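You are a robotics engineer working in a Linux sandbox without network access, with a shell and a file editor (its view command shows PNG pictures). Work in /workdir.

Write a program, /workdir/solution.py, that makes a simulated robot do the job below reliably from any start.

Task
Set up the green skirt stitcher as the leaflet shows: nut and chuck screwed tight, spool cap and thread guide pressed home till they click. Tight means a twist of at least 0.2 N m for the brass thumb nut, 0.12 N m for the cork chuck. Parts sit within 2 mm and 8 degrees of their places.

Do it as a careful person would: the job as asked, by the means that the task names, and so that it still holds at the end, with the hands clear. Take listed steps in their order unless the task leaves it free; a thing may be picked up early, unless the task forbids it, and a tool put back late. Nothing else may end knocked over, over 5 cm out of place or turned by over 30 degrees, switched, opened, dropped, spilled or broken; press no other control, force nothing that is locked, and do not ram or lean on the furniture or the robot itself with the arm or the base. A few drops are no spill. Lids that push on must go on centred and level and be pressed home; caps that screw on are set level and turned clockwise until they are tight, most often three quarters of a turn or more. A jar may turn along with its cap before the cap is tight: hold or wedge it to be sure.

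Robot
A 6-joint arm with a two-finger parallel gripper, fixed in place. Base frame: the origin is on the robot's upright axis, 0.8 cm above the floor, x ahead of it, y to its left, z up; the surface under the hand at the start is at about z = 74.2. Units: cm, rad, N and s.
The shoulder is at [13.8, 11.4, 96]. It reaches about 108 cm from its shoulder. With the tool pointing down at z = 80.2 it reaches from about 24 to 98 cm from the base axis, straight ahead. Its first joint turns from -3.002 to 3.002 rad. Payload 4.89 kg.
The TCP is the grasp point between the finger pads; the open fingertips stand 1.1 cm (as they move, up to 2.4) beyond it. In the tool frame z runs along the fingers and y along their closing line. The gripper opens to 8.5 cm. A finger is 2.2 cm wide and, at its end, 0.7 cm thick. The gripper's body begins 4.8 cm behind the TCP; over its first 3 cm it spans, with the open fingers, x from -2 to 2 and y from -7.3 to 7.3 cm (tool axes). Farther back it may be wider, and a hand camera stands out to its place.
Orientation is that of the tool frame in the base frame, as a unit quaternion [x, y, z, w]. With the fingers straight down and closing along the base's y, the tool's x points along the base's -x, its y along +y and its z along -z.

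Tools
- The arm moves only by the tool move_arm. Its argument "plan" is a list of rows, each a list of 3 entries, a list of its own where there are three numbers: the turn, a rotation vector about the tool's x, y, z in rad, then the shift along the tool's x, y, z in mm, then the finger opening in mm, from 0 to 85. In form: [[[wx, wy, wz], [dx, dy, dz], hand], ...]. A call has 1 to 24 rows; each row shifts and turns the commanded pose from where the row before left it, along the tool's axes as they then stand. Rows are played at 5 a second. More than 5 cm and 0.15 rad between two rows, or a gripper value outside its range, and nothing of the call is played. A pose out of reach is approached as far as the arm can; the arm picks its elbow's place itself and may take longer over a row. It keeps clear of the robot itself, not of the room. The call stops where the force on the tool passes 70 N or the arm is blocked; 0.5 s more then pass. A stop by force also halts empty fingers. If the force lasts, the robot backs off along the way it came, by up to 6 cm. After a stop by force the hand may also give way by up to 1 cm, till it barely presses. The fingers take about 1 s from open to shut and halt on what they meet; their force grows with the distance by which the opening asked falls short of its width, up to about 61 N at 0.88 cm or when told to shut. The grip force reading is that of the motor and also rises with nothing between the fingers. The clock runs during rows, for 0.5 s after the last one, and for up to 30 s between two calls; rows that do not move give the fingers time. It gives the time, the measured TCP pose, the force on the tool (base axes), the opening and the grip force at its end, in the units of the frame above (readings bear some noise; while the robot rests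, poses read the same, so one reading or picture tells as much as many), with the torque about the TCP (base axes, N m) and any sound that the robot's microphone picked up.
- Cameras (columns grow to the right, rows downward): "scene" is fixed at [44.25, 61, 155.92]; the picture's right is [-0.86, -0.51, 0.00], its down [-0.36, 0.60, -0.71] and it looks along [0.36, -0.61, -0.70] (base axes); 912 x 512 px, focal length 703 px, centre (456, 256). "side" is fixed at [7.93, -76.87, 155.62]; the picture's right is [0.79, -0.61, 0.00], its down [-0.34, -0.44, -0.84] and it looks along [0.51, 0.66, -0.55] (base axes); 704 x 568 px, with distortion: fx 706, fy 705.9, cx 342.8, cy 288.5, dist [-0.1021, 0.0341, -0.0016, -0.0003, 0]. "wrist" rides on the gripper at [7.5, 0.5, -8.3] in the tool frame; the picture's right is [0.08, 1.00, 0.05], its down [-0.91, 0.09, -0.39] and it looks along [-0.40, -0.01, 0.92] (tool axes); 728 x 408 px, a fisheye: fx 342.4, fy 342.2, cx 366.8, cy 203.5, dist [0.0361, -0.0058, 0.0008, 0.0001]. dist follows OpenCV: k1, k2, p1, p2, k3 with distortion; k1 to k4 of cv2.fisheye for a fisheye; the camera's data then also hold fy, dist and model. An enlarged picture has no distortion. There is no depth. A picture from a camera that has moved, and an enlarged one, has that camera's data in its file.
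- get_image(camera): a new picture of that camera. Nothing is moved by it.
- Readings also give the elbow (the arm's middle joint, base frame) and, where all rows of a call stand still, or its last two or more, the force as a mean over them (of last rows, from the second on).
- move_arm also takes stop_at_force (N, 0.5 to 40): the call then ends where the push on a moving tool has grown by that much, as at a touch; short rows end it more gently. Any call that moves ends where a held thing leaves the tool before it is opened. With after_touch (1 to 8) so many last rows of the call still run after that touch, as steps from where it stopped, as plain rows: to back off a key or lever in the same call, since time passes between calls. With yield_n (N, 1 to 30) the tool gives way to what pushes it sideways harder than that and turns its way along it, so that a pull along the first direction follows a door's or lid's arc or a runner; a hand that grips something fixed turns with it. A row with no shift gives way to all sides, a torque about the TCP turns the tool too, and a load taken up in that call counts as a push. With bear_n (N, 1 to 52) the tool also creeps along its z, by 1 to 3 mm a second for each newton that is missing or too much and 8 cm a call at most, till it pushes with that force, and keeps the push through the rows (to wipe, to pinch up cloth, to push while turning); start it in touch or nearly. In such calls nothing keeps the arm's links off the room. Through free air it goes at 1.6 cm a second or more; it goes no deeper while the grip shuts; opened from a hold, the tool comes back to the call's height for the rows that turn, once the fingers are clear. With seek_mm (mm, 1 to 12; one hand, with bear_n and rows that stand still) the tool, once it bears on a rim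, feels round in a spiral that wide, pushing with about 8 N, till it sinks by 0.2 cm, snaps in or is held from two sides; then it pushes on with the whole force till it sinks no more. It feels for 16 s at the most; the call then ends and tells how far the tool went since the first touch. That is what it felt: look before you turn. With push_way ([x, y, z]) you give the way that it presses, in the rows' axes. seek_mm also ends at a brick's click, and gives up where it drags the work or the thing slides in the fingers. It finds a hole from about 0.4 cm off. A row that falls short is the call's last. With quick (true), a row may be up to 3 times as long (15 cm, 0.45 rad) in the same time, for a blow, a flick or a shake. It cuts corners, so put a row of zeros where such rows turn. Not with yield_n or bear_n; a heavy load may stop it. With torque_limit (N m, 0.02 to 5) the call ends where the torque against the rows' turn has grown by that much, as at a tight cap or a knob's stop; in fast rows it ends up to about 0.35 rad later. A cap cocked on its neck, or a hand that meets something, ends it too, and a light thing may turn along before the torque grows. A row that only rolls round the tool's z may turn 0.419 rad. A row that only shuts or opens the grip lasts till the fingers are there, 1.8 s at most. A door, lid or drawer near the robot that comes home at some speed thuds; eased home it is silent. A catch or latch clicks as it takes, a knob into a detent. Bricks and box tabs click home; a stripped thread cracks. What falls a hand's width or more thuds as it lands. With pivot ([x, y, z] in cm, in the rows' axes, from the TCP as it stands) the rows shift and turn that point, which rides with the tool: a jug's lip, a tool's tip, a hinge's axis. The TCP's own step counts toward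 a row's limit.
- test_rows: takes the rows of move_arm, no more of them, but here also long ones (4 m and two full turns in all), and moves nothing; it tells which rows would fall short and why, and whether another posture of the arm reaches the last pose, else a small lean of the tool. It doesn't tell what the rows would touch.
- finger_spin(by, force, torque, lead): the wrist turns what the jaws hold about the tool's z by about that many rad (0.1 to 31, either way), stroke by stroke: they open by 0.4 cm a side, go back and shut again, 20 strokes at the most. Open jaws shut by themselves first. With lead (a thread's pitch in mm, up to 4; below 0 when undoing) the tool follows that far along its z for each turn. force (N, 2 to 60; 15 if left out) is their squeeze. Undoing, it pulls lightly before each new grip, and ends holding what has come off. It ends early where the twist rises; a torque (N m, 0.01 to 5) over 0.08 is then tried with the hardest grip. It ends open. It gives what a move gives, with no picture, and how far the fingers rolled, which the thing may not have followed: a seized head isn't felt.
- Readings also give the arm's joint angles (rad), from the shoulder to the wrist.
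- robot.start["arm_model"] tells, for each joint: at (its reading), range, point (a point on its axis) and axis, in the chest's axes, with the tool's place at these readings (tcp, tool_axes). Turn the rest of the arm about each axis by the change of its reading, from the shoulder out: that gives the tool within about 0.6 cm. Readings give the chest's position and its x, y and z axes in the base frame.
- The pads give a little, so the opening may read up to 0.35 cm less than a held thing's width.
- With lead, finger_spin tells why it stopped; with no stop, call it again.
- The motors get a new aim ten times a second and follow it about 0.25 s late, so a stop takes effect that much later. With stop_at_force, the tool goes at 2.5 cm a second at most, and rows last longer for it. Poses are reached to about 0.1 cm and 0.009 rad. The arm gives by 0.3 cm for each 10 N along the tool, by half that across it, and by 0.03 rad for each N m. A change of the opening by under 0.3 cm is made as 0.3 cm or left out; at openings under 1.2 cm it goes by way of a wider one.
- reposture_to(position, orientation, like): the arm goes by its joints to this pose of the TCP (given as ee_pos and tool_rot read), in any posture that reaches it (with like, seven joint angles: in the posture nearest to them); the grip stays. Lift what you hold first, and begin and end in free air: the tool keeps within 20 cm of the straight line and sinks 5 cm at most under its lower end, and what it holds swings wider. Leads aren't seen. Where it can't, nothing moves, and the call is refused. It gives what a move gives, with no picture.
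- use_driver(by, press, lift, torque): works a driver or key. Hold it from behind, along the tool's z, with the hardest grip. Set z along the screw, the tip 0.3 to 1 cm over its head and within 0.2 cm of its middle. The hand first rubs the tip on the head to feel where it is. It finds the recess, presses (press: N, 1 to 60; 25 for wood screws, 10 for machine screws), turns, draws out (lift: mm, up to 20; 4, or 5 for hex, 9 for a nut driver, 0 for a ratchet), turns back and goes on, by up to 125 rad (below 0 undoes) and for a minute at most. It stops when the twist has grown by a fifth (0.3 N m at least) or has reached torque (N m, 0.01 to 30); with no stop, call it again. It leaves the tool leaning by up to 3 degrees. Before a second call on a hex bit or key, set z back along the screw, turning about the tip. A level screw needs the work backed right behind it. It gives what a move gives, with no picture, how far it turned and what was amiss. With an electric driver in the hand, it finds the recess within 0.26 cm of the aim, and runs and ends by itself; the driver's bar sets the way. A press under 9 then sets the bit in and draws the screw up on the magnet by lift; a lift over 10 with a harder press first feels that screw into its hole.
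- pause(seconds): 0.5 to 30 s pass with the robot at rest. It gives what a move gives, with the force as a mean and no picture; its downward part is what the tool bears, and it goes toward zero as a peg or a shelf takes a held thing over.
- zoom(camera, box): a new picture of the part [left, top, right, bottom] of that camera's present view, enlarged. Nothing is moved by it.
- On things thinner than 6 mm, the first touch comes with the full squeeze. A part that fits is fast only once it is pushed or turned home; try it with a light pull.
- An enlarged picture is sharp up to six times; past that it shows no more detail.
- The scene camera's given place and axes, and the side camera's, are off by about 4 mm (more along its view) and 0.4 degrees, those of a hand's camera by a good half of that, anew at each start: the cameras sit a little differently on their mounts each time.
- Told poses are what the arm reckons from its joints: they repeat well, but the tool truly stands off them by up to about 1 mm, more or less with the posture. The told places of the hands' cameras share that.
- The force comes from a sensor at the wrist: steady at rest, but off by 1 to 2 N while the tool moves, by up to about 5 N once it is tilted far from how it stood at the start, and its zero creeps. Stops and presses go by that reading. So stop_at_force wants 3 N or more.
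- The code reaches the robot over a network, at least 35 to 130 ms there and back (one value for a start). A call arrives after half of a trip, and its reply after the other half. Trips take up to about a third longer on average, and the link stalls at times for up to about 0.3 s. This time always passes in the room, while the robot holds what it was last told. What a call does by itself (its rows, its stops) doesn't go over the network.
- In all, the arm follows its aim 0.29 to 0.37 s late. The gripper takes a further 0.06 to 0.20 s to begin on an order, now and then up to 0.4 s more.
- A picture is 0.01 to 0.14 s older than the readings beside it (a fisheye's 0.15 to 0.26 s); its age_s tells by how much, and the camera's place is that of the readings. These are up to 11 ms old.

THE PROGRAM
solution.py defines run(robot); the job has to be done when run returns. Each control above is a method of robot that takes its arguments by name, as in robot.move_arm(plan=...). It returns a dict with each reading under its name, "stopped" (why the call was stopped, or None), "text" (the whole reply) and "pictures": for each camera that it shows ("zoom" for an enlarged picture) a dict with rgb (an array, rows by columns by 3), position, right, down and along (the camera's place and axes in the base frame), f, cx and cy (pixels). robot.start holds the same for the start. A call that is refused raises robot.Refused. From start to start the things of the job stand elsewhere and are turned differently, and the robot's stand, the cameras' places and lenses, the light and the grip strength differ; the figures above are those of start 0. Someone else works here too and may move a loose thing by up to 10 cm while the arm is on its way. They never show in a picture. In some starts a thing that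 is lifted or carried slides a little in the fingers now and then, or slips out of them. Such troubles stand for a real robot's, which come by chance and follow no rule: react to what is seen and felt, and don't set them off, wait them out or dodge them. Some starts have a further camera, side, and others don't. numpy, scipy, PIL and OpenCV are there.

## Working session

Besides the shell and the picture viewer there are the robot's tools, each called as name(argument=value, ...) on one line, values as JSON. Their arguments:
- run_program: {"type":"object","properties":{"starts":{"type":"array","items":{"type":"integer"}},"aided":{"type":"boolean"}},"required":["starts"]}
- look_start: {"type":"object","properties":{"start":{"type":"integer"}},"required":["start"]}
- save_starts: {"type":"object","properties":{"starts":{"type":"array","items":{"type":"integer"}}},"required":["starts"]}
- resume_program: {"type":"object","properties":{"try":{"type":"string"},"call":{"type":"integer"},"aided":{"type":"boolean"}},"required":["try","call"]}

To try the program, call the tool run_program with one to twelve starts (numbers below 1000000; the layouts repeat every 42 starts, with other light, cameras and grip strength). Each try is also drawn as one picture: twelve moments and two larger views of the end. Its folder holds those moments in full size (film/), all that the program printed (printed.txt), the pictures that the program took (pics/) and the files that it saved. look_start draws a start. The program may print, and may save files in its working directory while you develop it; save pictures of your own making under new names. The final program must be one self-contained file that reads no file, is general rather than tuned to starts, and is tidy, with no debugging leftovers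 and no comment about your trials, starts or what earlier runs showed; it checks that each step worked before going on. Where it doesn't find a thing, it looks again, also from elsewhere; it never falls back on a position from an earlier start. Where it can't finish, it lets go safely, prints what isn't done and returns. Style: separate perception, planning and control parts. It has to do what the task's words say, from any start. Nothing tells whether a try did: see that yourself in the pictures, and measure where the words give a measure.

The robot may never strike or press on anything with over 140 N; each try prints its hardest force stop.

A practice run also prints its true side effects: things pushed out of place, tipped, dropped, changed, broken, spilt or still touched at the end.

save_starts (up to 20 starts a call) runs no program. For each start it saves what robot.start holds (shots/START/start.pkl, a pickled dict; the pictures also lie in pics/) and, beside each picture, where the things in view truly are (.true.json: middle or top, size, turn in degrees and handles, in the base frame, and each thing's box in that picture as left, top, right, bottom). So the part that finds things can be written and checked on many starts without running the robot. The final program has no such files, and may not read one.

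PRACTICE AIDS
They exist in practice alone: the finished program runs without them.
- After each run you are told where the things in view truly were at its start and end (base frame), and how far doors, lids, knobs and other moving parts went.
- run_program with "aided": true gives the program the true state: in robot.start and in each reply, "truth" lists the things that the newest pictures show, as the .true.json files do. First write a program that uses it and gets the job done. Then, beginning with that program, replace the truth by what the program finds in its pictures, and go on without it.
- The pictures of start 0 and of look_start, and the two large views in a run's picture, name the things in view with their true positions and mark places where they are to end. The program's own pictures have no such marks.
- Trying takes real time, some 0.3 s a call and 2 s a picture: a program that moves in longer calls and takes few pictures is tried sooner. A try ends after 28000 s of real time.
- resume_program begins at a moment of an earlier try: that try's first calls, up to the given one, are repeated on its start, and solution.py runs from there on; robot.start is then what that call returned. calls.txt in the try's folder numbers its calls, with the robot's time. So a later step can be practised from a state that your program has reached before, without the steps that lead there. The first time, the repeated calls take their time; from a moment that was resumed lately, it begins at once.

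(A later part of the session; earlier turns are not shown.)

run_program(starts=[5,8,10,12,13,15,17,19], aided=true)

```text
start 5: the program ran to its end; ended at 132 s after 94 calls; force stops 0; side effects: none; picture: runs/007_start5/film.png
truly, at the start (base frame, cm): spool seat middle [61.4, 31.6, 74.6], turned 25.0 degrees; thread spool middle [60.8, 58.9, 76.7], turned 95.0 degrees; brass pillar middle [93.6, 21.4, 75.5], turned -21.0 degrees; tension disc middle [73.9, 8.9, 76.0], turned 101.0 degrees; tension disc middle [73.3, 2.8, 76.0], turned -90.0 degrees; tension buffer middle [92.0, 34.6, 74.7], turned -7.0 degrees; bronze ring middle [89.8, 40.1, 74.5], turned 139.0 degrees; hand wheel middle [81.8, 64.8, 75.5], turned -79.0 degrees; spool cap middle [68.8, 55.4, 74.8], turned -176.0 degrees; brass thumb nut middle [80.6, 42.3, 75.1], turned -65.0 degrees; thread guide middle [66.9, -2.6, 74.8], turned 176.0 degrees; cork chuck middle [88.8, 50.4, 75.4], turned 9.0 degrees
truly, at the end (base frame, cm): spool seat middle [61.4, 31.6, 74.6], turned 25.0 degrees; thread spool middle [60.8, 58.9, 76.7], turned 95.0 degrees; brass pillar middle [93.6, 21.4, 75.5], turned -21.0 degrees; tension disc middle [73.9, 8.9, 76.0], turned 101.0 degrees; tension disc middle [73.3, 2.8, 76.0], turned -90.0 degrees; tension buffer middle [92.0, 34.6, 74.7], turned -7.0 degrees; bronze ring middle [89.8, 40.1, 74.5], turned 139.0 degrees; hand wheel middle [81.8, 64.8, 75.5], turned -79.0 degrees; spool cap middle [68.8, 55.4, 74.8], turned -176.0 degrees; brass thumb nut middle [80.6, 42.3, 75.1], turned -65.0 degrees; thread guide middle [66.9, -2.6, 74.8], turned 176.0 degrees; cork chuck middle [88.8, 50.4, 75.4], turned 9.0 degrees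; orange wheel middle [62.2, 73.5, 75.9], turned -130.0 degrees; guard thumb nut middle [65.3, 86.2, 85.6], turned -83.0 degrees; wheel flange middle [64.3, 94.0, 81.3], turned -83.0 degrees; orange wheel middle [64.3, 94.0, 79.1], turned -83.0 degrees

start 8: the program crashed; ended at 5 s after 3 calls; force stops 0; side effects: none; picture: runs/007_start8/film.png
truly, at the start (base frame, cm): spool seat middle [65.6, 58.6, 76.0], turned 79.0 degrees; thread spool middle [56.2, 47.5, 78.3], turned -93.0 degrees; brass pillar middle [79.3, 43.0, 77.0], turned -11.0 degrees; tension disc middle [65.3, 15.5, 77.5], turned -108.0 degrees; tension disc middle [64.8, 8.9, 77.5], turned -79.0 degrees; tension buffer middle [59.8, 33.1, 76.1], turned 179.0 degrees; bronze ring middle [85.7, 45.3, 75.9], turned -89.0 degrees; hand wheel middle [53.5, 57.4, 77.0], turned 115.0 degrees; spool cap middle [73.3, 61.2, 76.2], turned 147.0 degrees; brass thumb nut middle [74.9, 14.9, 77.1], turned 76.0 degrees; thread guide middle [65.4, 3.5, 76.6], turned -138.0 degrees; cork chuck middle [91.9, 59.1, 76.9], turned -50.0 degrees; steel washer middle [58.7, -3.2, 77.3], turned 71.0 degrees; yellow disc middle [52.1, -0.9, 77.3], turned 71.0 degrees; red disc middle [65.3, -5.5, 77.3], turned 71.0 degrees; peg board middle [59.3, -3.4, 76.6], turned -109.0 degrees
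truly, at the end (base frame, cm): spool seat middle [65.6, 58.6, 76.0], turned 79.0 degrees; thread spool middle [56.2, 47.5, 78.3], turned -93.0 degrees; brass pillar middle [79.3, 43.0, 77.0], turned -11.0 degrees; tension disc middle [65.3, 15.5, 77.5], turned -108.0 degrees; tension disc middle [64.8, 8.9, 77.5], turned -79.0 degrees; tension buffer middle [59.8, 33.1, 76.1], turned 179.0 degrees; bronze ring middle [85.7, 45.3, 75.9], turned -89.0 degrees; hand wheel middle [53.5, 57.4, 77.0], turned 115.0 degrees; spool cap middle [73.3, 61.2, 76.2], turned 147.0 degrees; brass thumb nut middle [74.9, 14.9, 77.1], turned 76.0 degrees; thread guide middle [65.4, 3.5, 76.6], turned -138.0 degrees; cork chuck middle [91.9, 59.1, 76.9], turned -50.0 degrees; leaflet middle [100.9, 34.6, 87.8], turned -84.0 degrees; parts board middle [72.9, 11.6, 76.8], turned -94.0 degrees
Traceback (most recent call last):
  File "solution.py", line 534, in run
    plate2,c=find_label(v,plate); views.append(v); corners.append(c)
    ^^^^^^^^
TypeError: cannot unpack non-iterable NoneType object

start 10: the program ran to its end; ended at 131 s after 94 calls; force stops 0; side effects: none; picture: runs/007_start10/film.png
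truly, at the start (base frame, cm): spool seat middle [66.3, 31.6, 75.3], turned -129.0 degrees; thread spool middle [54.6, 66.2, 77.4], turned -65.0 degrees; brass pillar middle [88.3, 23.7, 76.3], turned -167.0 degrees; tension disc middle [64.6, 8.8, 76.7], turned -58.0 degrees; tension disc middle [66.2, 3.0, 76.7], turned 98.0 degrees; tension buffer middle [71.7, 10.7, 76.2], turned 129.0 degrees; bronze ring middle [88.1, 29.4, 75.2], turned -33.0 degrees; hand wheel middle [50.9, 52.9, 76.3], turned -12.0 degrees; spool cap middle [91.2, 34.4, 75.6], turned 75.0 degrees; brass thumb nut middle [70.7, 3.8, 76.3], turned -101.0 degrees; thread guide middle [81.5, 17.2, 75.6], turned 65.0 degrees; cork chuck middle [71.7, 64.3, 76.1], turned 1.0 degrees; parts board middle [72.2, 7.8, 76.0], turned -74.0 degrees; yellow disc middle [64.2, -7.6, 76.7], turned 74.0 degrees
truly, at the end (base frame, cm): spool seat middle [66.3, 31.6, 75.3], turned -129.0 degrees; thread spool middle [54.6, 66.2, 77.4], turned -65.0 degrees; brass pillar middle [88.3, 23.7, 76.3], turned -167.0 degrees; tension disc middle [64.6, 8.8, 76.7], turned -58.0 degrees; tension disc middle [66.2, 3.0, 76.7], turned 98.0 degrees; tension buffer middle [71.7, 10.7, 76.2], turned 129.0 degrees; bronze ring middle [88.1, 29.4, 75.2], turned -33.0 degrees; hand wheel middle [50.9, 52.9, 76.3], turned -12.0 degrees; spool cap middle [91.2, 34.4, 75.6], turned 75.0 degrees; brass thumb nut middle [70.7, 3.8, 76.3], turned -101.0 degrees; thread guide middle [81.5, 17.2, 75.6], turned 65.0 degrees; cork chuck middle [71.7, 64.3, 76.1], turned 1.0 degrees; orange wheel middle [61.7, 79.2, 76.7], turned -40.0 degrees; guard thumb nut middle [63.2, 87.2, 86.3], turned -82.0 degrees; orange wheel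 middle [62.1, 94.9, 79.9], turned -82.0 degrees; wheel guard middle [61.3, 100.5, 86.2], turned -82.0 degrees

start 12: the program ran to its end; ended at 134 s after 95 calls; force stops 0; side effects: none; picture: runs/007_start12/film.png
truly, at the start (base frame, cm): spool seat middle [69.6, 55.6, 76.2], turned -12.0 degrees; thread spool middle [65.6, 66.6, 78.3], turned 33.0 degrees; brass pillar middle [89.6, 27.1, 77.1], turned 150.0 degrees; tension disc middle [66.9, 21.1, 77.6], turned 120.0 degrees; tension disc middle [69.8, 15.9, 77.6], turned 117.0 degrees; tension buffer middle [56.6, 32.0, 76.3], turned 21.0 degrees; bronze ring middle [44.8, 52.4, 76.1], turned -51.0 degrees; hand wheel middle [77.2, 42.7, 77.1], turned 50.0 degrees; spool cap middle [78.1, 71.0, 76.4], turned 17.0 degrees; brass thumb nut middle [48.3, 14.4, 76.4], turned -39.0 degrees; thread guide middle [58.8, 16.1, 76.5], turned -127.0 degrees; cork chuck middle [49.9, 38.8, 77.0], turned -100.0 degrees; yellow disc middle [57.1, 3.6, 77.7], turned 93.0 degrees; pink plume middle [59.4, -29.4, 82.7], turned -75.0 degrees; pink plume middle [65.4, -27.8, 82.7], turned -75.0 degrees; rubber foot middle [47.2, -10.1, 77.1], turned 76.0 degrees
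truly, at the end (base frame, cm): spool seat middle [69.6, 55.6, 76.2], turned -12.0 degrees; thread spool middle [65.6, 66.6, 78.3], turned 33.0 degrees; brass pillar middle [89.6, 27.1, 77.1], turned 150.0 degrees; tension disc middle [66.9, 21.1, 77.6], turned 120.0 degrees; tension disc middle [69.8, 15.9, 77.6], turned 117.0 degrees; tension buffer middle [56.6, 32.0, 76.3], turned 21.0 degrees; bronze ring middle [44.8, 52.4, 76.1], turned -51.0 degrees; hand wheel middle [77.2, 42.7, 77.1], turned 50.0 degrees; spool cap middle [78.1, 71.0, 76.4], turned 17.0 degrees; brass thumb nut middle [48.3, 14.4, 76.4], turned -39.0 degrees; thread guide middle [58.8, 16.1, 76.5], turned -127.0 degrees; cork chuck middle [49.9, 38.8, 77.0], turned -100.0 degrees; leaflet middle [97.0, 50.0, 89.5], turned -76.0 degrees; orange wheel middle [52.2, 80.3, 77.5], turned -84.0 degrees; guard thumb nut middle [48.8, 94.3, 87.2], turned -76.0 degrees; wheel flange middle [46.9, 101.9, 82.9], turned -76.0 degrees

start 13: the program ran to its end; ended at 139 s after 95 calls; force stops 0; side effects: none; picture: runs/007_start13/film.png
truly, at the start (base frame, cm): spool seat middle [35.2, 48.0, 75.2], turned 94.0 degrees; thread spool middle [47.5, 79.7, 77.4], turned 30.0 degrees; brass pillar middle [63.3, 47.7, 76.2], turned 140.0 degrees; tension disc middle [76.5, 49.8, 76.7], turned 5.0 degrees; tension disc middle [82.8, 50.3, 76.7], turned -9.0 degrees; tension buffer middle [52.3, 76.4, 75.3], turned 47.0 degrees; bronze ring middle [22.1, 84.4, 75.1], turned -79.0 degrees; hand wheel middle [35.5, 83.7, 76.2], turned -63.0 degrees; spool cap middle [24.2, 55.3, 75.4], turned 30.0 degrees; brass thumb nut middle [44.0, 52.4, 75.4], turned 62.0 degrees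; thread guide middle [81.9, 73.0, 75.5], turned 109.0 degrees; cork chuck middle [40.1, 68.7, 76.0], turned -99.0 degrees
truly, at the end (base frame, cm): spool seat middle [35.2, 48.0, 75.2], turned 94.0 degrees; thread spool middle [47.5, 79.7, 77.4], turned 30.0 degrees; brass pillar middle [63.3, 47.7, 76.2], turned 140.0 degrees; tension disc middle [76.5, 49.8, 76.7], turned 5.0 degrees; tension disc middle [82.8, 50.3, 76.7], turned -9.0 degrees; tension buffer middle [52.3, 76.4, 75.3], turned 47.0 degrees; bronze ring middle [22.1, 84.4, 75.1], turned -79.0 degrees; hand wheel middle [35.5, 83.7, 76.2], turned -63.0 degrees; spool cap middle [24.2, 55.3, 75.4], turned 30.0 degrees; brass thumb nut middle [44.0, 52.4, 75.4], turned 62.0 degrees; thread guide middle [81.9, 73.0, 75.5], turned 109.0 degrees; cork chuck middle [40.1, 68.7, 76.0], turned -99.0 degrees; orange wheel middle [18.5, 65.8, 76.5], turned -32.0 degrees; guard thumb nut middle [2.4, 70.9, 86.2], turned -12.0 degrees; wheel flange middle [-5.3, 72.5, 81.9], turned -12.0 degrees; orange wheel middle [-5.3, 72.5, 79.7], turned -12.0 degrees

start 15: the program ran to its end; ended at 133 s after 94 calls; force stops 0; side effects: none; picture: runs/007_start15/film.png
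truly, at the start (base frame, cm): spool seat middle [81.8, 5.3, 74.6], turned -33.0 degrees; thread spool middle [63.9, 30.6, 77.0], turned -53.0 degrees; brass pillar middle [53.4, 9.4, 75.7], turned 35.0 degrees; tension disc middle [60.0, -10.7, 76.2], turned -95.0 degrees; tension disc middle [60.4, -17.4, 76.2], turned -93.0 degrees; tension buffer middle [86.0, -12.7, 74.7], turned 84.0 degrees; bronze ring middle [54.9, 15.1, 74.5], turned 1.0 degrees; hand wheel middle [78.0, 31.7, 75.7], turned -49.0 degrees; spool cap middle [81.1, 11.7, 74.9], turned 2.0 degrees; brass thumb nut middle [90.2, -1.7, 74.9], turned 116.0 degrees; thread guide middle [64.6, -12.5, 75.8], turned -125.0 degrees; cork chuck middle [61.0, 3.1, 75.5], turned -118.0 degrees
truly, at the end (base frame, cm): spool seat middle [81.8, 5.3, 74.6], turned -33.0 degrees; thread spool middle [63.9, 30.6, 77.0], turned -53.0 degrees; brass pillar middle [53.4, 9.4, 75.7], turned 35.0 degrees; tension disc middle [60.0, -10.7, 76.2], turned -95.0 degrees; tension disc middle [60.4, -17.4, 76.2], turned -93.0 degrees; tension buffer middle [86.0, -12.7, 74.7], turned 84.0 degrees; bronze ring middle [54.9, 15.1, 74.5], turned 1.0 degrees; hand wheel middle [78.0, 31.7, 75.7], turned -49.0 degrees; spool cap middle [81.1, 11.7, 74.9], turned 2.0 degrees; brass thumb nut middle [90.2, -1.7, 74.9], turned 116.0 degrees; thread guide middle [64.6, -12.5, 75.8], turned -125.0 degrees; cork chuck middle [61.0, 3.1, 75.5], turned -118.0 degrees; orange wheel middle [82.1, 50.7, 75.9], turned -65.0 degrees; leaflet middle [104.7, 5.4, 87.2], turned -101.0 degrees; orange wheel middle [81.1, 73.6, 79.1], turned -101.0 degrees; wheel guard middle [78.2, 76.2, 84.8], turned -66.0 degrees

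start 17: the program ran to its end; ended at 130 s after 95 calls; force stops 0; side effects: none; picture: runs/007_start17/film.png
truly, at the start (base frame, cm): spool seat middle [78.3, 61.8, 74.8], turned -77.0 degrees; thread spool middle [56.5, 36.6, 76.9], turned -46.0 degrees; brass pillar middle [62.3, 26.8, 75.8], turned -94.0 degrees; tension disc middle [62.4, 5.9, 76.2], turned -96.0 degrees; tension disc middle [60.7, 0.2, 76.2], turned 86.0 degrees; tension buffer middle [85.8, 7.7, 74.9], turned 89.0 degrees; bronze ring middle [71.4, 50.4, 74.7], turned 124.0 degrees; hand wheel middle [85.0, 49.7, 75.8], turned -25.0 degrees; spool cap middle [51.0, 50.3, 75.1], turned 105.0 degrees; brass thumb nut middle [60.2, 16.8, 75.1], turned 117.0 degrees; thread guide middle [88.2, 14.1, 75.1], turned -54.0 degrees; cork chuck middle [83.9, 42.2, 75.6], turned -112.0 degrees
truly, at the end (base frame, cm): spool seat middle [78.3, 61.8, 74.8], turned -77.0 degrees; thread spool middle [56.5, 36.6, 76.9], turned -46.0 degrees; brass pillar middle [62.3, 26.8, 75.8], turned -94.0 degrees; tension disc middle [62.4, 5.9, 76.2], turned -96.0 degrees; tension disc middle [60.7, 0.2, 76.2], turned 86.0 degrees; tension buffer middle [85.8, 7.7, 74.9], turned 89.0 degrees; bronze ring middle [71.4, 50.4, 74.7], turned 124.0 degrees; hand wheel middle [85.0, 49.7, 75.8], turned -25.0 degrees; spool cap middle [51.0, 50.3, 75.1], turned 105.0 degrees; brass thumb nut middle [60.2, 16.8, 75.1], turned 117.0 degrees; thread guide middle [88.2, 14.1, 75.1], turned -54.0 degrees; cork chuck middle [83.9, 42.2, 75.6], turned -112.0 degrees; orange wheel middle [66.8, 62.2, 76.2], turned -77.0 degrees; guard thumb nut middle [65.7, 78.1, 85.9], turned -86.0 degrees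; orange wheel middle [65.2, 85.9, 79.4], turned -86.0 degrees; wheel guard middle [64.9, 91.5, 85.7], turned -86.0 degrees

start 19: the program ran to its end; ended at 127 s after 95 calls; force stops 0; side effects: none; picture: runs/007_start19/film.png
truly, at the start (base frame, cm): spool seat middle [52.9, 40.7, 74.8], turned 89.0 degrees; thread spool middle [57.7, 45.8, 77.0], turned 154.0 degrees; brass pillar middle [80.2, 7.6, 75.8], turned -77.0 degrees; tension disc middle [56.7, -6.2, 76.3], turned 105.0 degrees; tension disc middle [59.0, -12.1, 76.3], turned -88.0 degrees; tension buffer middle [65.9, -7.1, 75.7], turned -55.0 degrees; bronze ring middle [82.3, 12.6, 74.7], turned 166.0 degrees; hand wheel middle [85.7, 28.2, 75.8], turned -175.0 degrees; spool cap middle [79.0, 33.7, 75.1], turned -23.0 degrees; brass thumb nut middle [59.6, 9.2, 75.1], turned -11.0 degrees; thread guide middle [79.9, 17.4, 75.1], turned 25.0 degrees; cork chuck middle [73.3, 51.6, 75.7], turned 79.0 degrees; green plume middle [57.7, -44.2, 81.0], turned -79.0 degrees; green plume middle [63.5, -43.0, 81.0], turned -79.0 degrees; pink plume middle [51.9, -45.4, 81.0], turned -79.0 degrees; red disc middle [56.7, -24.4, 76.2], turned 70.0 degrees
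truly, at the end (base frame, cm): spool seat middle [52.9, 40.7, 74.8], turned 89.0 degrees; thread spool middle [57.7, 45.8, 77.0], turned 154.0 degrees; brass pillar middle [80.2, 7.6, 75.8], turned -77.0 degrees; tension disc middle [56.7, -6.2, 76.3], turned 105.0 degrees; tension disc middle [59.0, -12.1, 76.3], turned -88.0 degrees; tension buffer middle [65.9, -7.1, 75.7], turned -55.0 degrees; bronze ring middle [82.3, 12.6, 74.7], turned 166.0 degrees; hand wheel middle [85.7, 28.2, 75.8], turned -175.0 degrees; spool cap middle [79.0, 33.7, 75.1], turned -23.0 degrees; brass thumb nut middle [59.6, 9.2, 75.1], turned -11.0 degrees; thread guide middle [79.9, 17.4, 75.1], turned 25.0 degrees; cork chuck middle [73.3, 51.6, 75.7], turned 79.0 degrees; orange wheel middle [67.0, 58.5, 76.1], turned -149.0 degrees; guard thumb nut middle [72.6, 73.4, 85.8], turned -98.0 degrees; wheel flange middle [73.6, 81.2, 81.5], turned -98.0 degrees; orange wheel middle [73.6, 81.2, 79.3], turned -98.0 degrees
```

```bash
cd /workdir && ls -la . src dev runs && cat src/a_model.py
```

```text
.:
total 72
drwxr-xr-x  9 agent agent  4096 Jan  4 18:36 .
drwxr-xr-x 22 root  root   4096 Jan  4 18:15 ..
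drwxr-xr-x  2 agent agent  4096 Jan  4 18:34 dev
drwxr-xr-x  2 agent agent  4096 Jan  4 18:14 pics
drwxr-xr-x 16 agent agent  4096 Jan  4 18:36 runs
drwxr-xr-x 22 agent agent  4096 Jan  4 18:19 shots
-rw-r--r--  1 agent agent 26715 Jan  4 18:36 solution.py
drwxr-xr-x  2 agent agent  4096 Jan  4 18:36 src
drwxr-xr-x  3 agent agent  4096 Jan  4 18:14 start0
-rw-r--r--  1 agent agent   677 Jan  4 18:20 survey.py
drwxr-xr-x  2 agent agent  4096 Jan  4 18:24 v

dev:
total 72
drwxr-xr-x 2 agent agent 4096 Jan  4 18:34 .
drwxr-xr-x 9 agent agent 4096 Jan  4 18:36 ..
-rw-r--r-- 1 agent agent 1969 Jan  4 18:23 c1.py
-rw-r--r-- 1 agent agent 1832 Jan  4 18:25 c2.py
-rw-r--r-- 1 agent agent 1833 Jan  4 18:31 c3.py
-rw-r--r-- 1 agent agent 2920 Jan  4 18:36 c4.py
-rw-r--r-- 1 agent agent 5496 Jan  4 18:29 core0.py
-rw-r--r-- 1 agent agent  739 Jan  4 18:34 env.py
-rw-r--r-- 1 agent agent 3465 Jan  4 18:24 lib0.py
-rw-r--r-- 1 agent agent  176 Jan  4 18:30 mount0.npy
-rw-r--r-- 1 agent agent  876 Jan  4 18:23 t1.py
-rw-r--r-- 1 agent agent 1503 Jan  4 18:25 t2.py
-rw-r--r-- 1 agent agent  833 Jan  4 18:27 t3.py
-rw-r--r-- 1 agent agent 2679 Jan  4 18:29 t4.py
-rw-r--r-- 1 agent agent 3060 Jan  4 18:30 t5.py
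-rw-r--r-- 1 agent agent  321 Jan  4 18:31 t6.py
-rw-r--r-- 1 agent agent 1161 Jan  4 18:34 t7.py

runs:
total 64
drwxr-xr-x 16 agent agent 4096 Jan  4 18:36 .
drwxr-xr-x  9 agent agent 4096 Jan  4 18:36 ..
drwxr-xr-x  4 agent agent 4096 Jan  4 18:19 002_start0
drwxr-xr-x  4 agent agent 4096 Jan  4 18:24 003_start0
drwxr-xr-x  4 agent agent 4096 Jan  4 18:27 004_start0
drwxr-xr-x  4 agent agent 4096 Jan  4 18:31 005_start0
drwxr-xr-x  4 agent agent 4096 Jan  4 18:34 006_start1
drwxr-xr-x  4 agent agent 4096 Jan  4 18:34 006_start2
drwxr-xr-x  4 agent agent 4096 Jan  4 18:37 007_start10
drwxr-xr-x  4 agent agent 4096 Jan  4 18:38 007_start12
drwxr-xr-x  4 agent agent 4096 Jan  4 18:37 007_start13
drwxr-xr-x  4 agent agent 4096 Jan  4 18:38 007_start15
drwxr-xr-x  4 agent agent 4096 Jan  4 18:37 007_start17
drwxr-xr-x  4 agent agent 4096 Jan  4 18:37 007_start19
drwxr-xr-x  4 agent agent 4096 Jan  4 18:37 007_start5
drwxr-xr-x  4 agent agent 4096 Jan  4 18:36 007_start8

src:
total 36
drwxr-xr-x 2 agent agent  4096 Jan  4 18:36 .
drwxr-xr-x 9 agent agent  4096 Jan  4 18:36 ..
-rw-r--r-- 1 agent agent  6243 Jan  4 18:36 a_model.py
-rw-r--r-- 1 agent agent 10261 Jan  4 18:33 b_perception.py
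-rw-r--r-- 1 agent agent  3531 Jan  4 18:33 c_planning.py
-rw-r--r-- 1 agent agent  3760 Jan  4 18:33 d_control.py
"""Sets up the skirt stitcher: twelve parts go onto four posts in the leaflet's order.

The file has five parts: the model of the kit, perception, planning, control and the job.
Lengths are in cm, angles in rad and forces in N, in the robot's base frame unless noted.
"""
from dataclasses import dataclass, replace

import cv2
import numpy as np
from scipy.optimize import least_squares
from scipy.spatial.transform import Rotation

# ======================================================================================
# Model: geometry helpers and the shapes of the kit
# ======================================================================================

UP = np.array([0.0, 0.0, 1.0])


class Setback(Exception):
    """A step did not work out; the job may try it again."""


def unit(v):
    v = np.asarray(v, float)
    return v / np.maximum(np.linalg.norm(v, axis=-1, keepdims=True), 1e-12)


def level(angle):
    """The level unit vector with this bearing."""
    return np.array([np.cos(angle), np.sin(angle), 0.0])


def bearing(v):
    return np.arctan2(v[1], v[0])


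def span(v):
    """The level length of a vector, or of each in an array."""
    return np.hypot(v[..., 0], v[..., 1])


def angle_between(a, b):
    return np.arctan2(np.linalg.norm(np.cross(a, b)), np.dot(a, b))


def turn(vector):
    return Rotation.from_rotvec(vector).as_matrix()


def turn_vector(matrix):
    return Rotation.from_matrix(matrix).as_rotvec()


def swing(a, b):
    """The shortest rotation that takes direction a to direction b."""
    about = np.cross(a, b)
    if np.linalg.norm(about) < 1e-9:
        about = np.cross(a, np.roll(a, 1))
    return turn(unit(about) * angle_between(a, b))


@dataclass(frozen=True, eq=False)
class Pose:
    """A frame: its origin p, and its axes as the columns of R."""
    p: np.ndarray
    R: np.ndarray

    @property
    def axis(self):
        return self.R[:, 2]

    def __matmul__(self, other):
        return Pose(self.p + self.R @ other.p, self.R @ other.R)

    def inverse(self):
        return Pose(-self.p @ self.R, self.R.T)

    def outward(self, points):
        return np.asarray(points, float) @ self.R.T + self.p

    def inward(self, points):
        return (np.asarray(points, float) - self.p) @ self.R

    def shifted(self, shift):
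        return Pose(self.p + shift, self.R)


class Shape:
    """A solid of revolution about its middle, from an outline of (radius, height) corners."""
    CELL = 0.01

    def __init__(self, outline, scale=1.0):
        corners = np.array(outline, float) * scale
        self.radius, self.height = corners.max(0)
        self.outline = corners - [0.0, self.height / 2]
        self.extent = np.hypot(self.radius, self.height / 2)
        grid = np.zeros((int(self.height / self.CELL) + 6, int(self.radius / self.CELL) + 4), np.uint8)
        cv2.fillPoly(grid, [np.round(corners / self.CELL + [0, 2]).astype(np.int32)], 1)
        self.section = cv2.erode(grid, np.ones((3, 3))) > 0

    def contains(self, points):
        rows, columns = self.section.shape
        r = np.minimum(span(points) / self.CELL + 0.5, columns - 1)
        z = np.clip((points[..., 2] + self.height / 2) / self.CELL + 2.5, 0, rows - 1)
        return self.section[z.astype(int), r.astype(int)]

    def drop(self, axis):
        """How far the lowest point lies under the middle when the solid has this axis."""
        return np.max(self.outline[:, 0] * span(axis) - self.outline[:, 1] * axis[2])

    def rims(self, spacing):
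        """Points and tangents on the circles that the outline's corners sweep."""
        rings = [circle(r, z, int(np.clip(2 * np.pi * r / spacing, 12, 64))) for r, z in self.outline if r > 0]
        return join(rings)

    def contour(self, eye, spacing=0.12):
        """Points and tangents of the rims and silhouette lines that show from the eye."""
        curves = [self.rims(spacing)]
        for (r, z), (dr, dz) in zip(self.outline, np.roll(self.outline, -1, 0) - self.outline):
            if dz < spacing:
                continue
            facing = (r + dr / dz * (eye[2] - z)) / max(span(eye), 1e-6)
            for side in (-1, 1) if abs(facing) < 1 else ():
                out = level(bearing(eye) + side * np.arccos(facing))
                curves.append(segment(out * r + UP * z, out * (r + dr) + UP * (z + dz), spacing))
        points, tangents = join(curves)
        steps = np.r_[0.02, 0.04, np.arange(0.07, 2 * self.extent, 0.1)]
        hidden = self.contains(points[:, None] + steps[:, None] * unit(eye - points)[:, None]).any(1)
        return points[~hidden], tangents[~hidden]


def circle(radius, height, count):
    a = np.arange(count) * 2 * np.pi / count
    points = np.column_stack([radius * np.cos(a), radius * np.sin(a), np.full(count, height)])
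    return points, np.column_stack([-np.sin(a), np.cos(a), np.zeros(count)])


def segment(a, b, spacing):
    count = int(np.ceil(np.linalg.norm(b - a) / spacing))
    share = (np.arange(count)[:, None] + 0.5) / count
    return a + share * (b - a), np.tile(unit(b - a), (count, 1))


def join(pairs):
    return tuple(np.concatenate(side) for side in zip(*pairs))


def tube(outer, inner, height, bevel, lead=0.08):
    return ((inner + lead, 0), (outer - bevel, 0), (outer, bevel), (outer, height - bevel),
            (outer - bevel, height), (inner + lead, height), (inner, height - lead), (inner, lead))


# The stitcher at its nominal size. The origin is the middle of the plate's top, x runs from
# the spool pin to the wheel spindle, and the name label lies on the side of negative y.
PLATE_HALF = np.array([15.0, 6.25])
PLATE_THICKNESS = 1.6
LABEL = np.array([[-9.0, -5.3, 0.03], [3.0, -5.3, 0.03], [3.0, -3.9, 0.03], [-9.0, -3.9, 0.03]])
BOLT, BOLT_RADIUS = np.array([13.9, 5.1, 0.1]), 0.57
BARE_PLATE = np.array([4.0, -2.5, 0.0])
POSTS = {
    "pin": ((-10.8, 0.5), ((0, 0), (0.4, 0), (0.4, 7.25), (0.28, 7.4), (0, 7.4))),
    "stud": ((-4.0, 0.5), ((0, 0), (0.3, 0), (0.3, 4.63), (0.3, 6.05), (0.2, 6.2), (0, 6.2))),
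    "socket": ((1.8, 2.2), ((0.435, 0), (1.0, 0), (1.0, 1.55), (0.95, 1.6), (0.53, 1.6), (0.435, 1.5))),
    "spindle": ((9.2, 0.5), ((0, 0), (0.6, 0), (0.6, 3.7), (0.4, 3.85), (0.4, 4.68), (0.3, 4.85), (0, 4.85))),
}
```

```bash
cd /workdir && cat src/b_perception.py
```

```text
# ======================================================================================
# Perception
# ======================================================================================

class View:
    """A picture without distortion. `mount` corrects the told camera pose: shift, then turn."""

    def __init__(self, picture, mount=np.zeros(6)):
        self.rgb = picture["rgb"]
        axes = np.column_stack([picture[name] for name in ("right", "down", "along")])
        self.told = Pose(np.array(picture["position"], float), Rotation.from_matrix(axes).as_matrix())
        self.camera = nudged(self.told, mount)
        self.focal = float(picture["f"])
        self.centre = np.array([picture["cx"], picture["cy"]], float) - 0.5
        self.smooth = cv2.GaussianBlur(self.rgb.astype(np.float32), (0, 0), 0.9)
        self.tone = np.log(self.smooth + 25.0)

    def project(self, points, mount=None):
        local = (self.camera if mount is None else nudged(self.told, mount)).inward(points)
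        return local[..., :2] / np.maximum(local[..., 2:], 1e-3) * self.focal + self.centre

    def on_plane(self, pixels, height):
        """Where the rays through these pixels meet a level plane."""
        flat = (np.asarray(pixels, float) - self.centre) / self.focal
        rays = np.concatenate([flat, np.ones_like(flat[..., :1])], -1) @ self.camera.R.T
        return self.camera.p + rays * (height - self.camera.p[2]) / np.minimum(rays[..., 2:], -1e-3)

    def inside(self, pixels, margin=3):
        return np.all((pixels >= margin) & (pixels < np.array(self.rgb.shape[1::-1]) - margin), -1)

    def from_above(self, middle, half, cell):
        """The level square round `middle` as seen from above: colours, points, and which show."""
        steps = np.arange(-half, half, cell)
        points = middle + np.stack([*np.meshgrid(steps, steps), np.zeros((len(steps),) * 2)], -1)
        pixels = self.project(points)
        return sample(self.smooth, pixels), points, self.inside(pixels)


def nudged(pose, change):
    """The pose shifted by change[:3] and turned by change[3:6], both in its own axes."""
    return pose @ Pose(np.asarray(change[:3]), turn(change[3:6]))


def sample(image, pixels):
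    pixels = np.asarray(pixels, np.float32)
    return cv2.remap(image, pixels[..., 0], pixels[..., 1], cv2.INTER_LINEAR, borderMode=cv2.BORDER_REPLICATE)


def blobs(mask, least):
    """The connected regions of a mask that have at least so many cells, largest first."""
    count, labels, stats, _ = cv2.connectedComponentsWithStats(mask.astype(np.uint8))
    order = sorted(range(1, count), key=lambda i: -stats[i, cv2.CC_STAT_AREA])
    return [labels == i for i in order if stats[i, cv2.CC_STAT_AREA] >= least]


def rectangle(points):
    """The smallest level rectangle round points: its pose (x along the length) and its sides."""
    (x, y), (length, width), degrees = cv2.minAreaRect(points[:, :2].astype(np.float32))
    if length < width:
        length, width, degrees = width, length, degrees + 90
    return Pose(np.array([x, y, points[0, 2]]), turn(UP * np.radians(degrees))), np.array([length, width])


def edges_near(view, pixels, normals, reach):
    """Offsets and strengths (0 to 1) of the picture's edges along each normal."""
    steps = np.arange(-reach - 2, reach + 3)
    along = normals[:, ::-1] * [-1, 1]
    line = pixels[:, None] + steps[:, None] * normals[:, None]
    left, middle, right = (sample(view.tone, line + k * along[:, None]) for k in (-1.5, 0.0, 1.5))
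    mean = (left + middle + right) / 3
    across = np.linalg.norm(mean[:, 2:] - mean[:, :-2], axis=-1) / 2
    aslant = np.linalg.norm(right - left, axis=-1)[:, 2:-2] / 3
    before, here, after = across[:, :-2], across[:, 1:-1], across[:, 2:]
    peak = (here > before) & (here >= after) & (aslant < 0.5 * here) & view.inside(pixels)[:, None]
    fine = 0.5 * (before - after) / np.minimum(before - 2 * here + after, -1e-9)
    return steps[2:-2] + np.where(peak, fine, 0.0), peak * here ** 2 / (here ** 2 + 0.025 ** 2)


def align(views, contour, draw, start, spread, reaches, prior=None):
    """Fits a model's edges to those of the pictures, from coarse to fine.

    contour(x, view) gives the model's visible points and tangents, draw(x, k, points) their
    pixels in view k. `spread` tells how far each parameter may stray from `prior`, `reaches`
    how many pixels away edges are sought. Gives the parameters and each view's share of matches.
    """
    x, spread = np.array(start, float), np.array(spread, float)
    prior = x.copy() if prior is None else prior
    for reach in reaches:
        curves = [contour(x, view) for view in views]

        def drawn(values, ahead=0.0):
            return [draw(values, k, points + ahead * tangents) for k, (points, tangents) in enumerate(curves)]

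        pixels = drawn(x)
        normals = [unit((b - a)[:, ::-1] * [-1, 1]) for a, b in zip(pixels, drawn(x, 0.01))]
        offsets, strengths = join([edges_near(*each, 2 * reach) for each in zip(views, pixels, normals)])
        flat, across, rows = np.concatenate(pixels), np.concatenate(normals), np.arange(len(offsets))
        slopes = np.column_stack([np.sum((np.concatenate(drawn(x + 1e-3 * spread * e)) - flat) * across, 1) / 1e-3
                                  for e in np.eye(len(x))])
        step = np.zeros(len(x))
        for width in np.geomspace(reach, reach / 2, 6):
            pull = strengths * np.exp(-0.5 * ((offsets - (slopes @ step)[:, None]) / width) ** 2)
            best = pull.argmax(1)
            weighted = slopes.T * pull[rows, best] / (3 * width) ** 2
            step = np.linalg.solve(weighted @ slopes + np.eye(len(x)),
                                   weighted @ offsets[rows, best] - (x - prior) / spread)
        x = x + step * spread
    matches = np.split(pull[rows, best], np.cumsum([len(p) for p in pixels])[:-1])
    return x, np.array([m.mean() for m in matches])


# ---------------------------------------------------------------------------- the stitcher

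def find_plate(view, height):
    """The rough pose of the green plate, its ends not yet told apart, or None."""
    middle = view.on_plane(np.array(view.rgb.shape[1::-1]) / 2, height)
    colours, points, seen = view.from_above(middle, 90.0, 0.25)
    red, green, blue = np.moveaxis(colours + 1, -1, 0)
    mask = seen & (green > 1.15 * red) & (green > 0.9 * blue) & (blue > 0.95 * red)
    mask = cv2.morphologyEx(mask.astype(np.uint8), cv2.MORPH_OPEN, np.ones((3, 3)))
    found = [rectangle(points[blob]) for blob in blobs(mask, 100 / 0.25 ** 2)]
    misfits = [np.abs(np.log(sides / (2 * PLATE_HALF))).sum() for _, sides in found]
    return found[int(np.argmin(misfits))][0] if found and min(misfits) < 0.7 else None


def find_label(view, plate):
    """The plate's pose turned the right way round and the pixels of its label's corners, or None."""
    colours, points, seen = view.from_above(plate.p, 20.0, 0.05)
    on_plate = seen & np.all(np.abs(plate.inward(points)[..., :2]) < PLATE_HALF + [-2.5, 1.0], -1)
    light = colours.min(-1)
    dark, bright = np.percentile(light[on_plate], [30, 98.5])
    for share in (0.6, 0.75, 0.45, 0.85):
        for blob in blobs(on_plate & (light > dark + share * (bright - dark)), 6 / 0.05 ** 2):
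            label, sides = rectangle(points[blob])
            if np.abs(np.log(sides / np.ptp(LABEL, axis=0)[:2])).max() < 0.25:
                if label.inward(plate.p)[1] < 0:
                    label = Pose(label.p, turn(UP * np.pi) @ label.R)
                corners = label.outward(np.sign(LABEL - LABEL.mean(0)) * np.r_[sides / 2, 0])
                return Pose(label.outward(-LABEL.mean(0)), label.R), view.project(corners)
    return None


class Stitcher:
    """The plate's pose and scale together with the hand camera's mount, as the pictures give them."""
    POST_SHAPES = {name: Shape(outline) for name, (_, outline) in POSTS.items()}
    MOUNT_SPREAD = [0.25, 0.25, 0.5, 0.005, 0.005, 0.005]

    def __init__(self, values):
        self.values = np.array(values, float)
        self.pose = Pose(self.values[:3], turn(UP * self.values[3]))
        self.scale, self.mount = self.values[4], self.values[5:]
        self.table = self.values[2] - PLATE_THICKNESS * self.scale

    def point(self, nominal):
        return self.pose.outward(np.asarray(nominal, float) * self.scale)

    def on_post(self, post, height):
        return self.point([*POSTS[post][0], height])

    def contour(self, view):
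        eye = self.pose.inward(view.camera.p) / self.scale
        curves = [segment(a, b, 0.25) for a, b in zip(LABEL, np.roll(LABEL, -1, 0))]
        points, tangents = circle(BOLT_RADIUS, 0.0, 20)
        curves += [(points + BOLT * [sx, sy, 1], tangents) for sx in (-1, 1) for sy in (-1, 1)]
        for name, shape in self.POST_SHAPES.items():
            middle = np.r_[POSTS[name][0], shape.height / 2]
            points, tangents = shape.contour(eye - middle)
            curves.append((points + middle, tangents))
        return join(curves)

    @classmethod
    def from_labels(cls, views, corners, plate):
        start = np.r_[plate.p, bearing(plate.R[:, 0]), 1.0, np.zeros(6)]
        spread = np.r_[3.0, 3.0, 3.0, 0.3, 0.1, cls.MOUNT_SPREAD]

        def misfit(x):
            gaps = [view.project(cls(x).point(LABEL), x[5:]) - seen for view, seen in zip(views, corners)]
            return np.r_[np.ravel(gaps) / 2.0, (x - start) / spread]

        return cls(least_squares(misfit, start, x_scale=spread, loss="soft_l1").x)

    def refined(self, views, reaches, touched=None):
        """Fitted to the edges in all views; `touched` is the plate's height as the fingers felt it."""
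        start = self.values.copy()
        if touched is not None:
            start[5:8] += (touched - start[2]) * views[0].told.R[2]
            start[2] = touched
        spread = np.r_[1.0, 1.0, 1.0 if touched is None else 0.001, 0.1, 0.05, self.MOUNT_SPREAD]
        x, matches = align(views, lambda x, view: Stitcher(x).contour(view),
                           lambda x, k, points: views[k].project(Stitcher(x).point(points), x[5:]),
                           start, spread, reaches, np.r_[start[:5], np.zeros(6)])
        return Stitcher(x), matches
```

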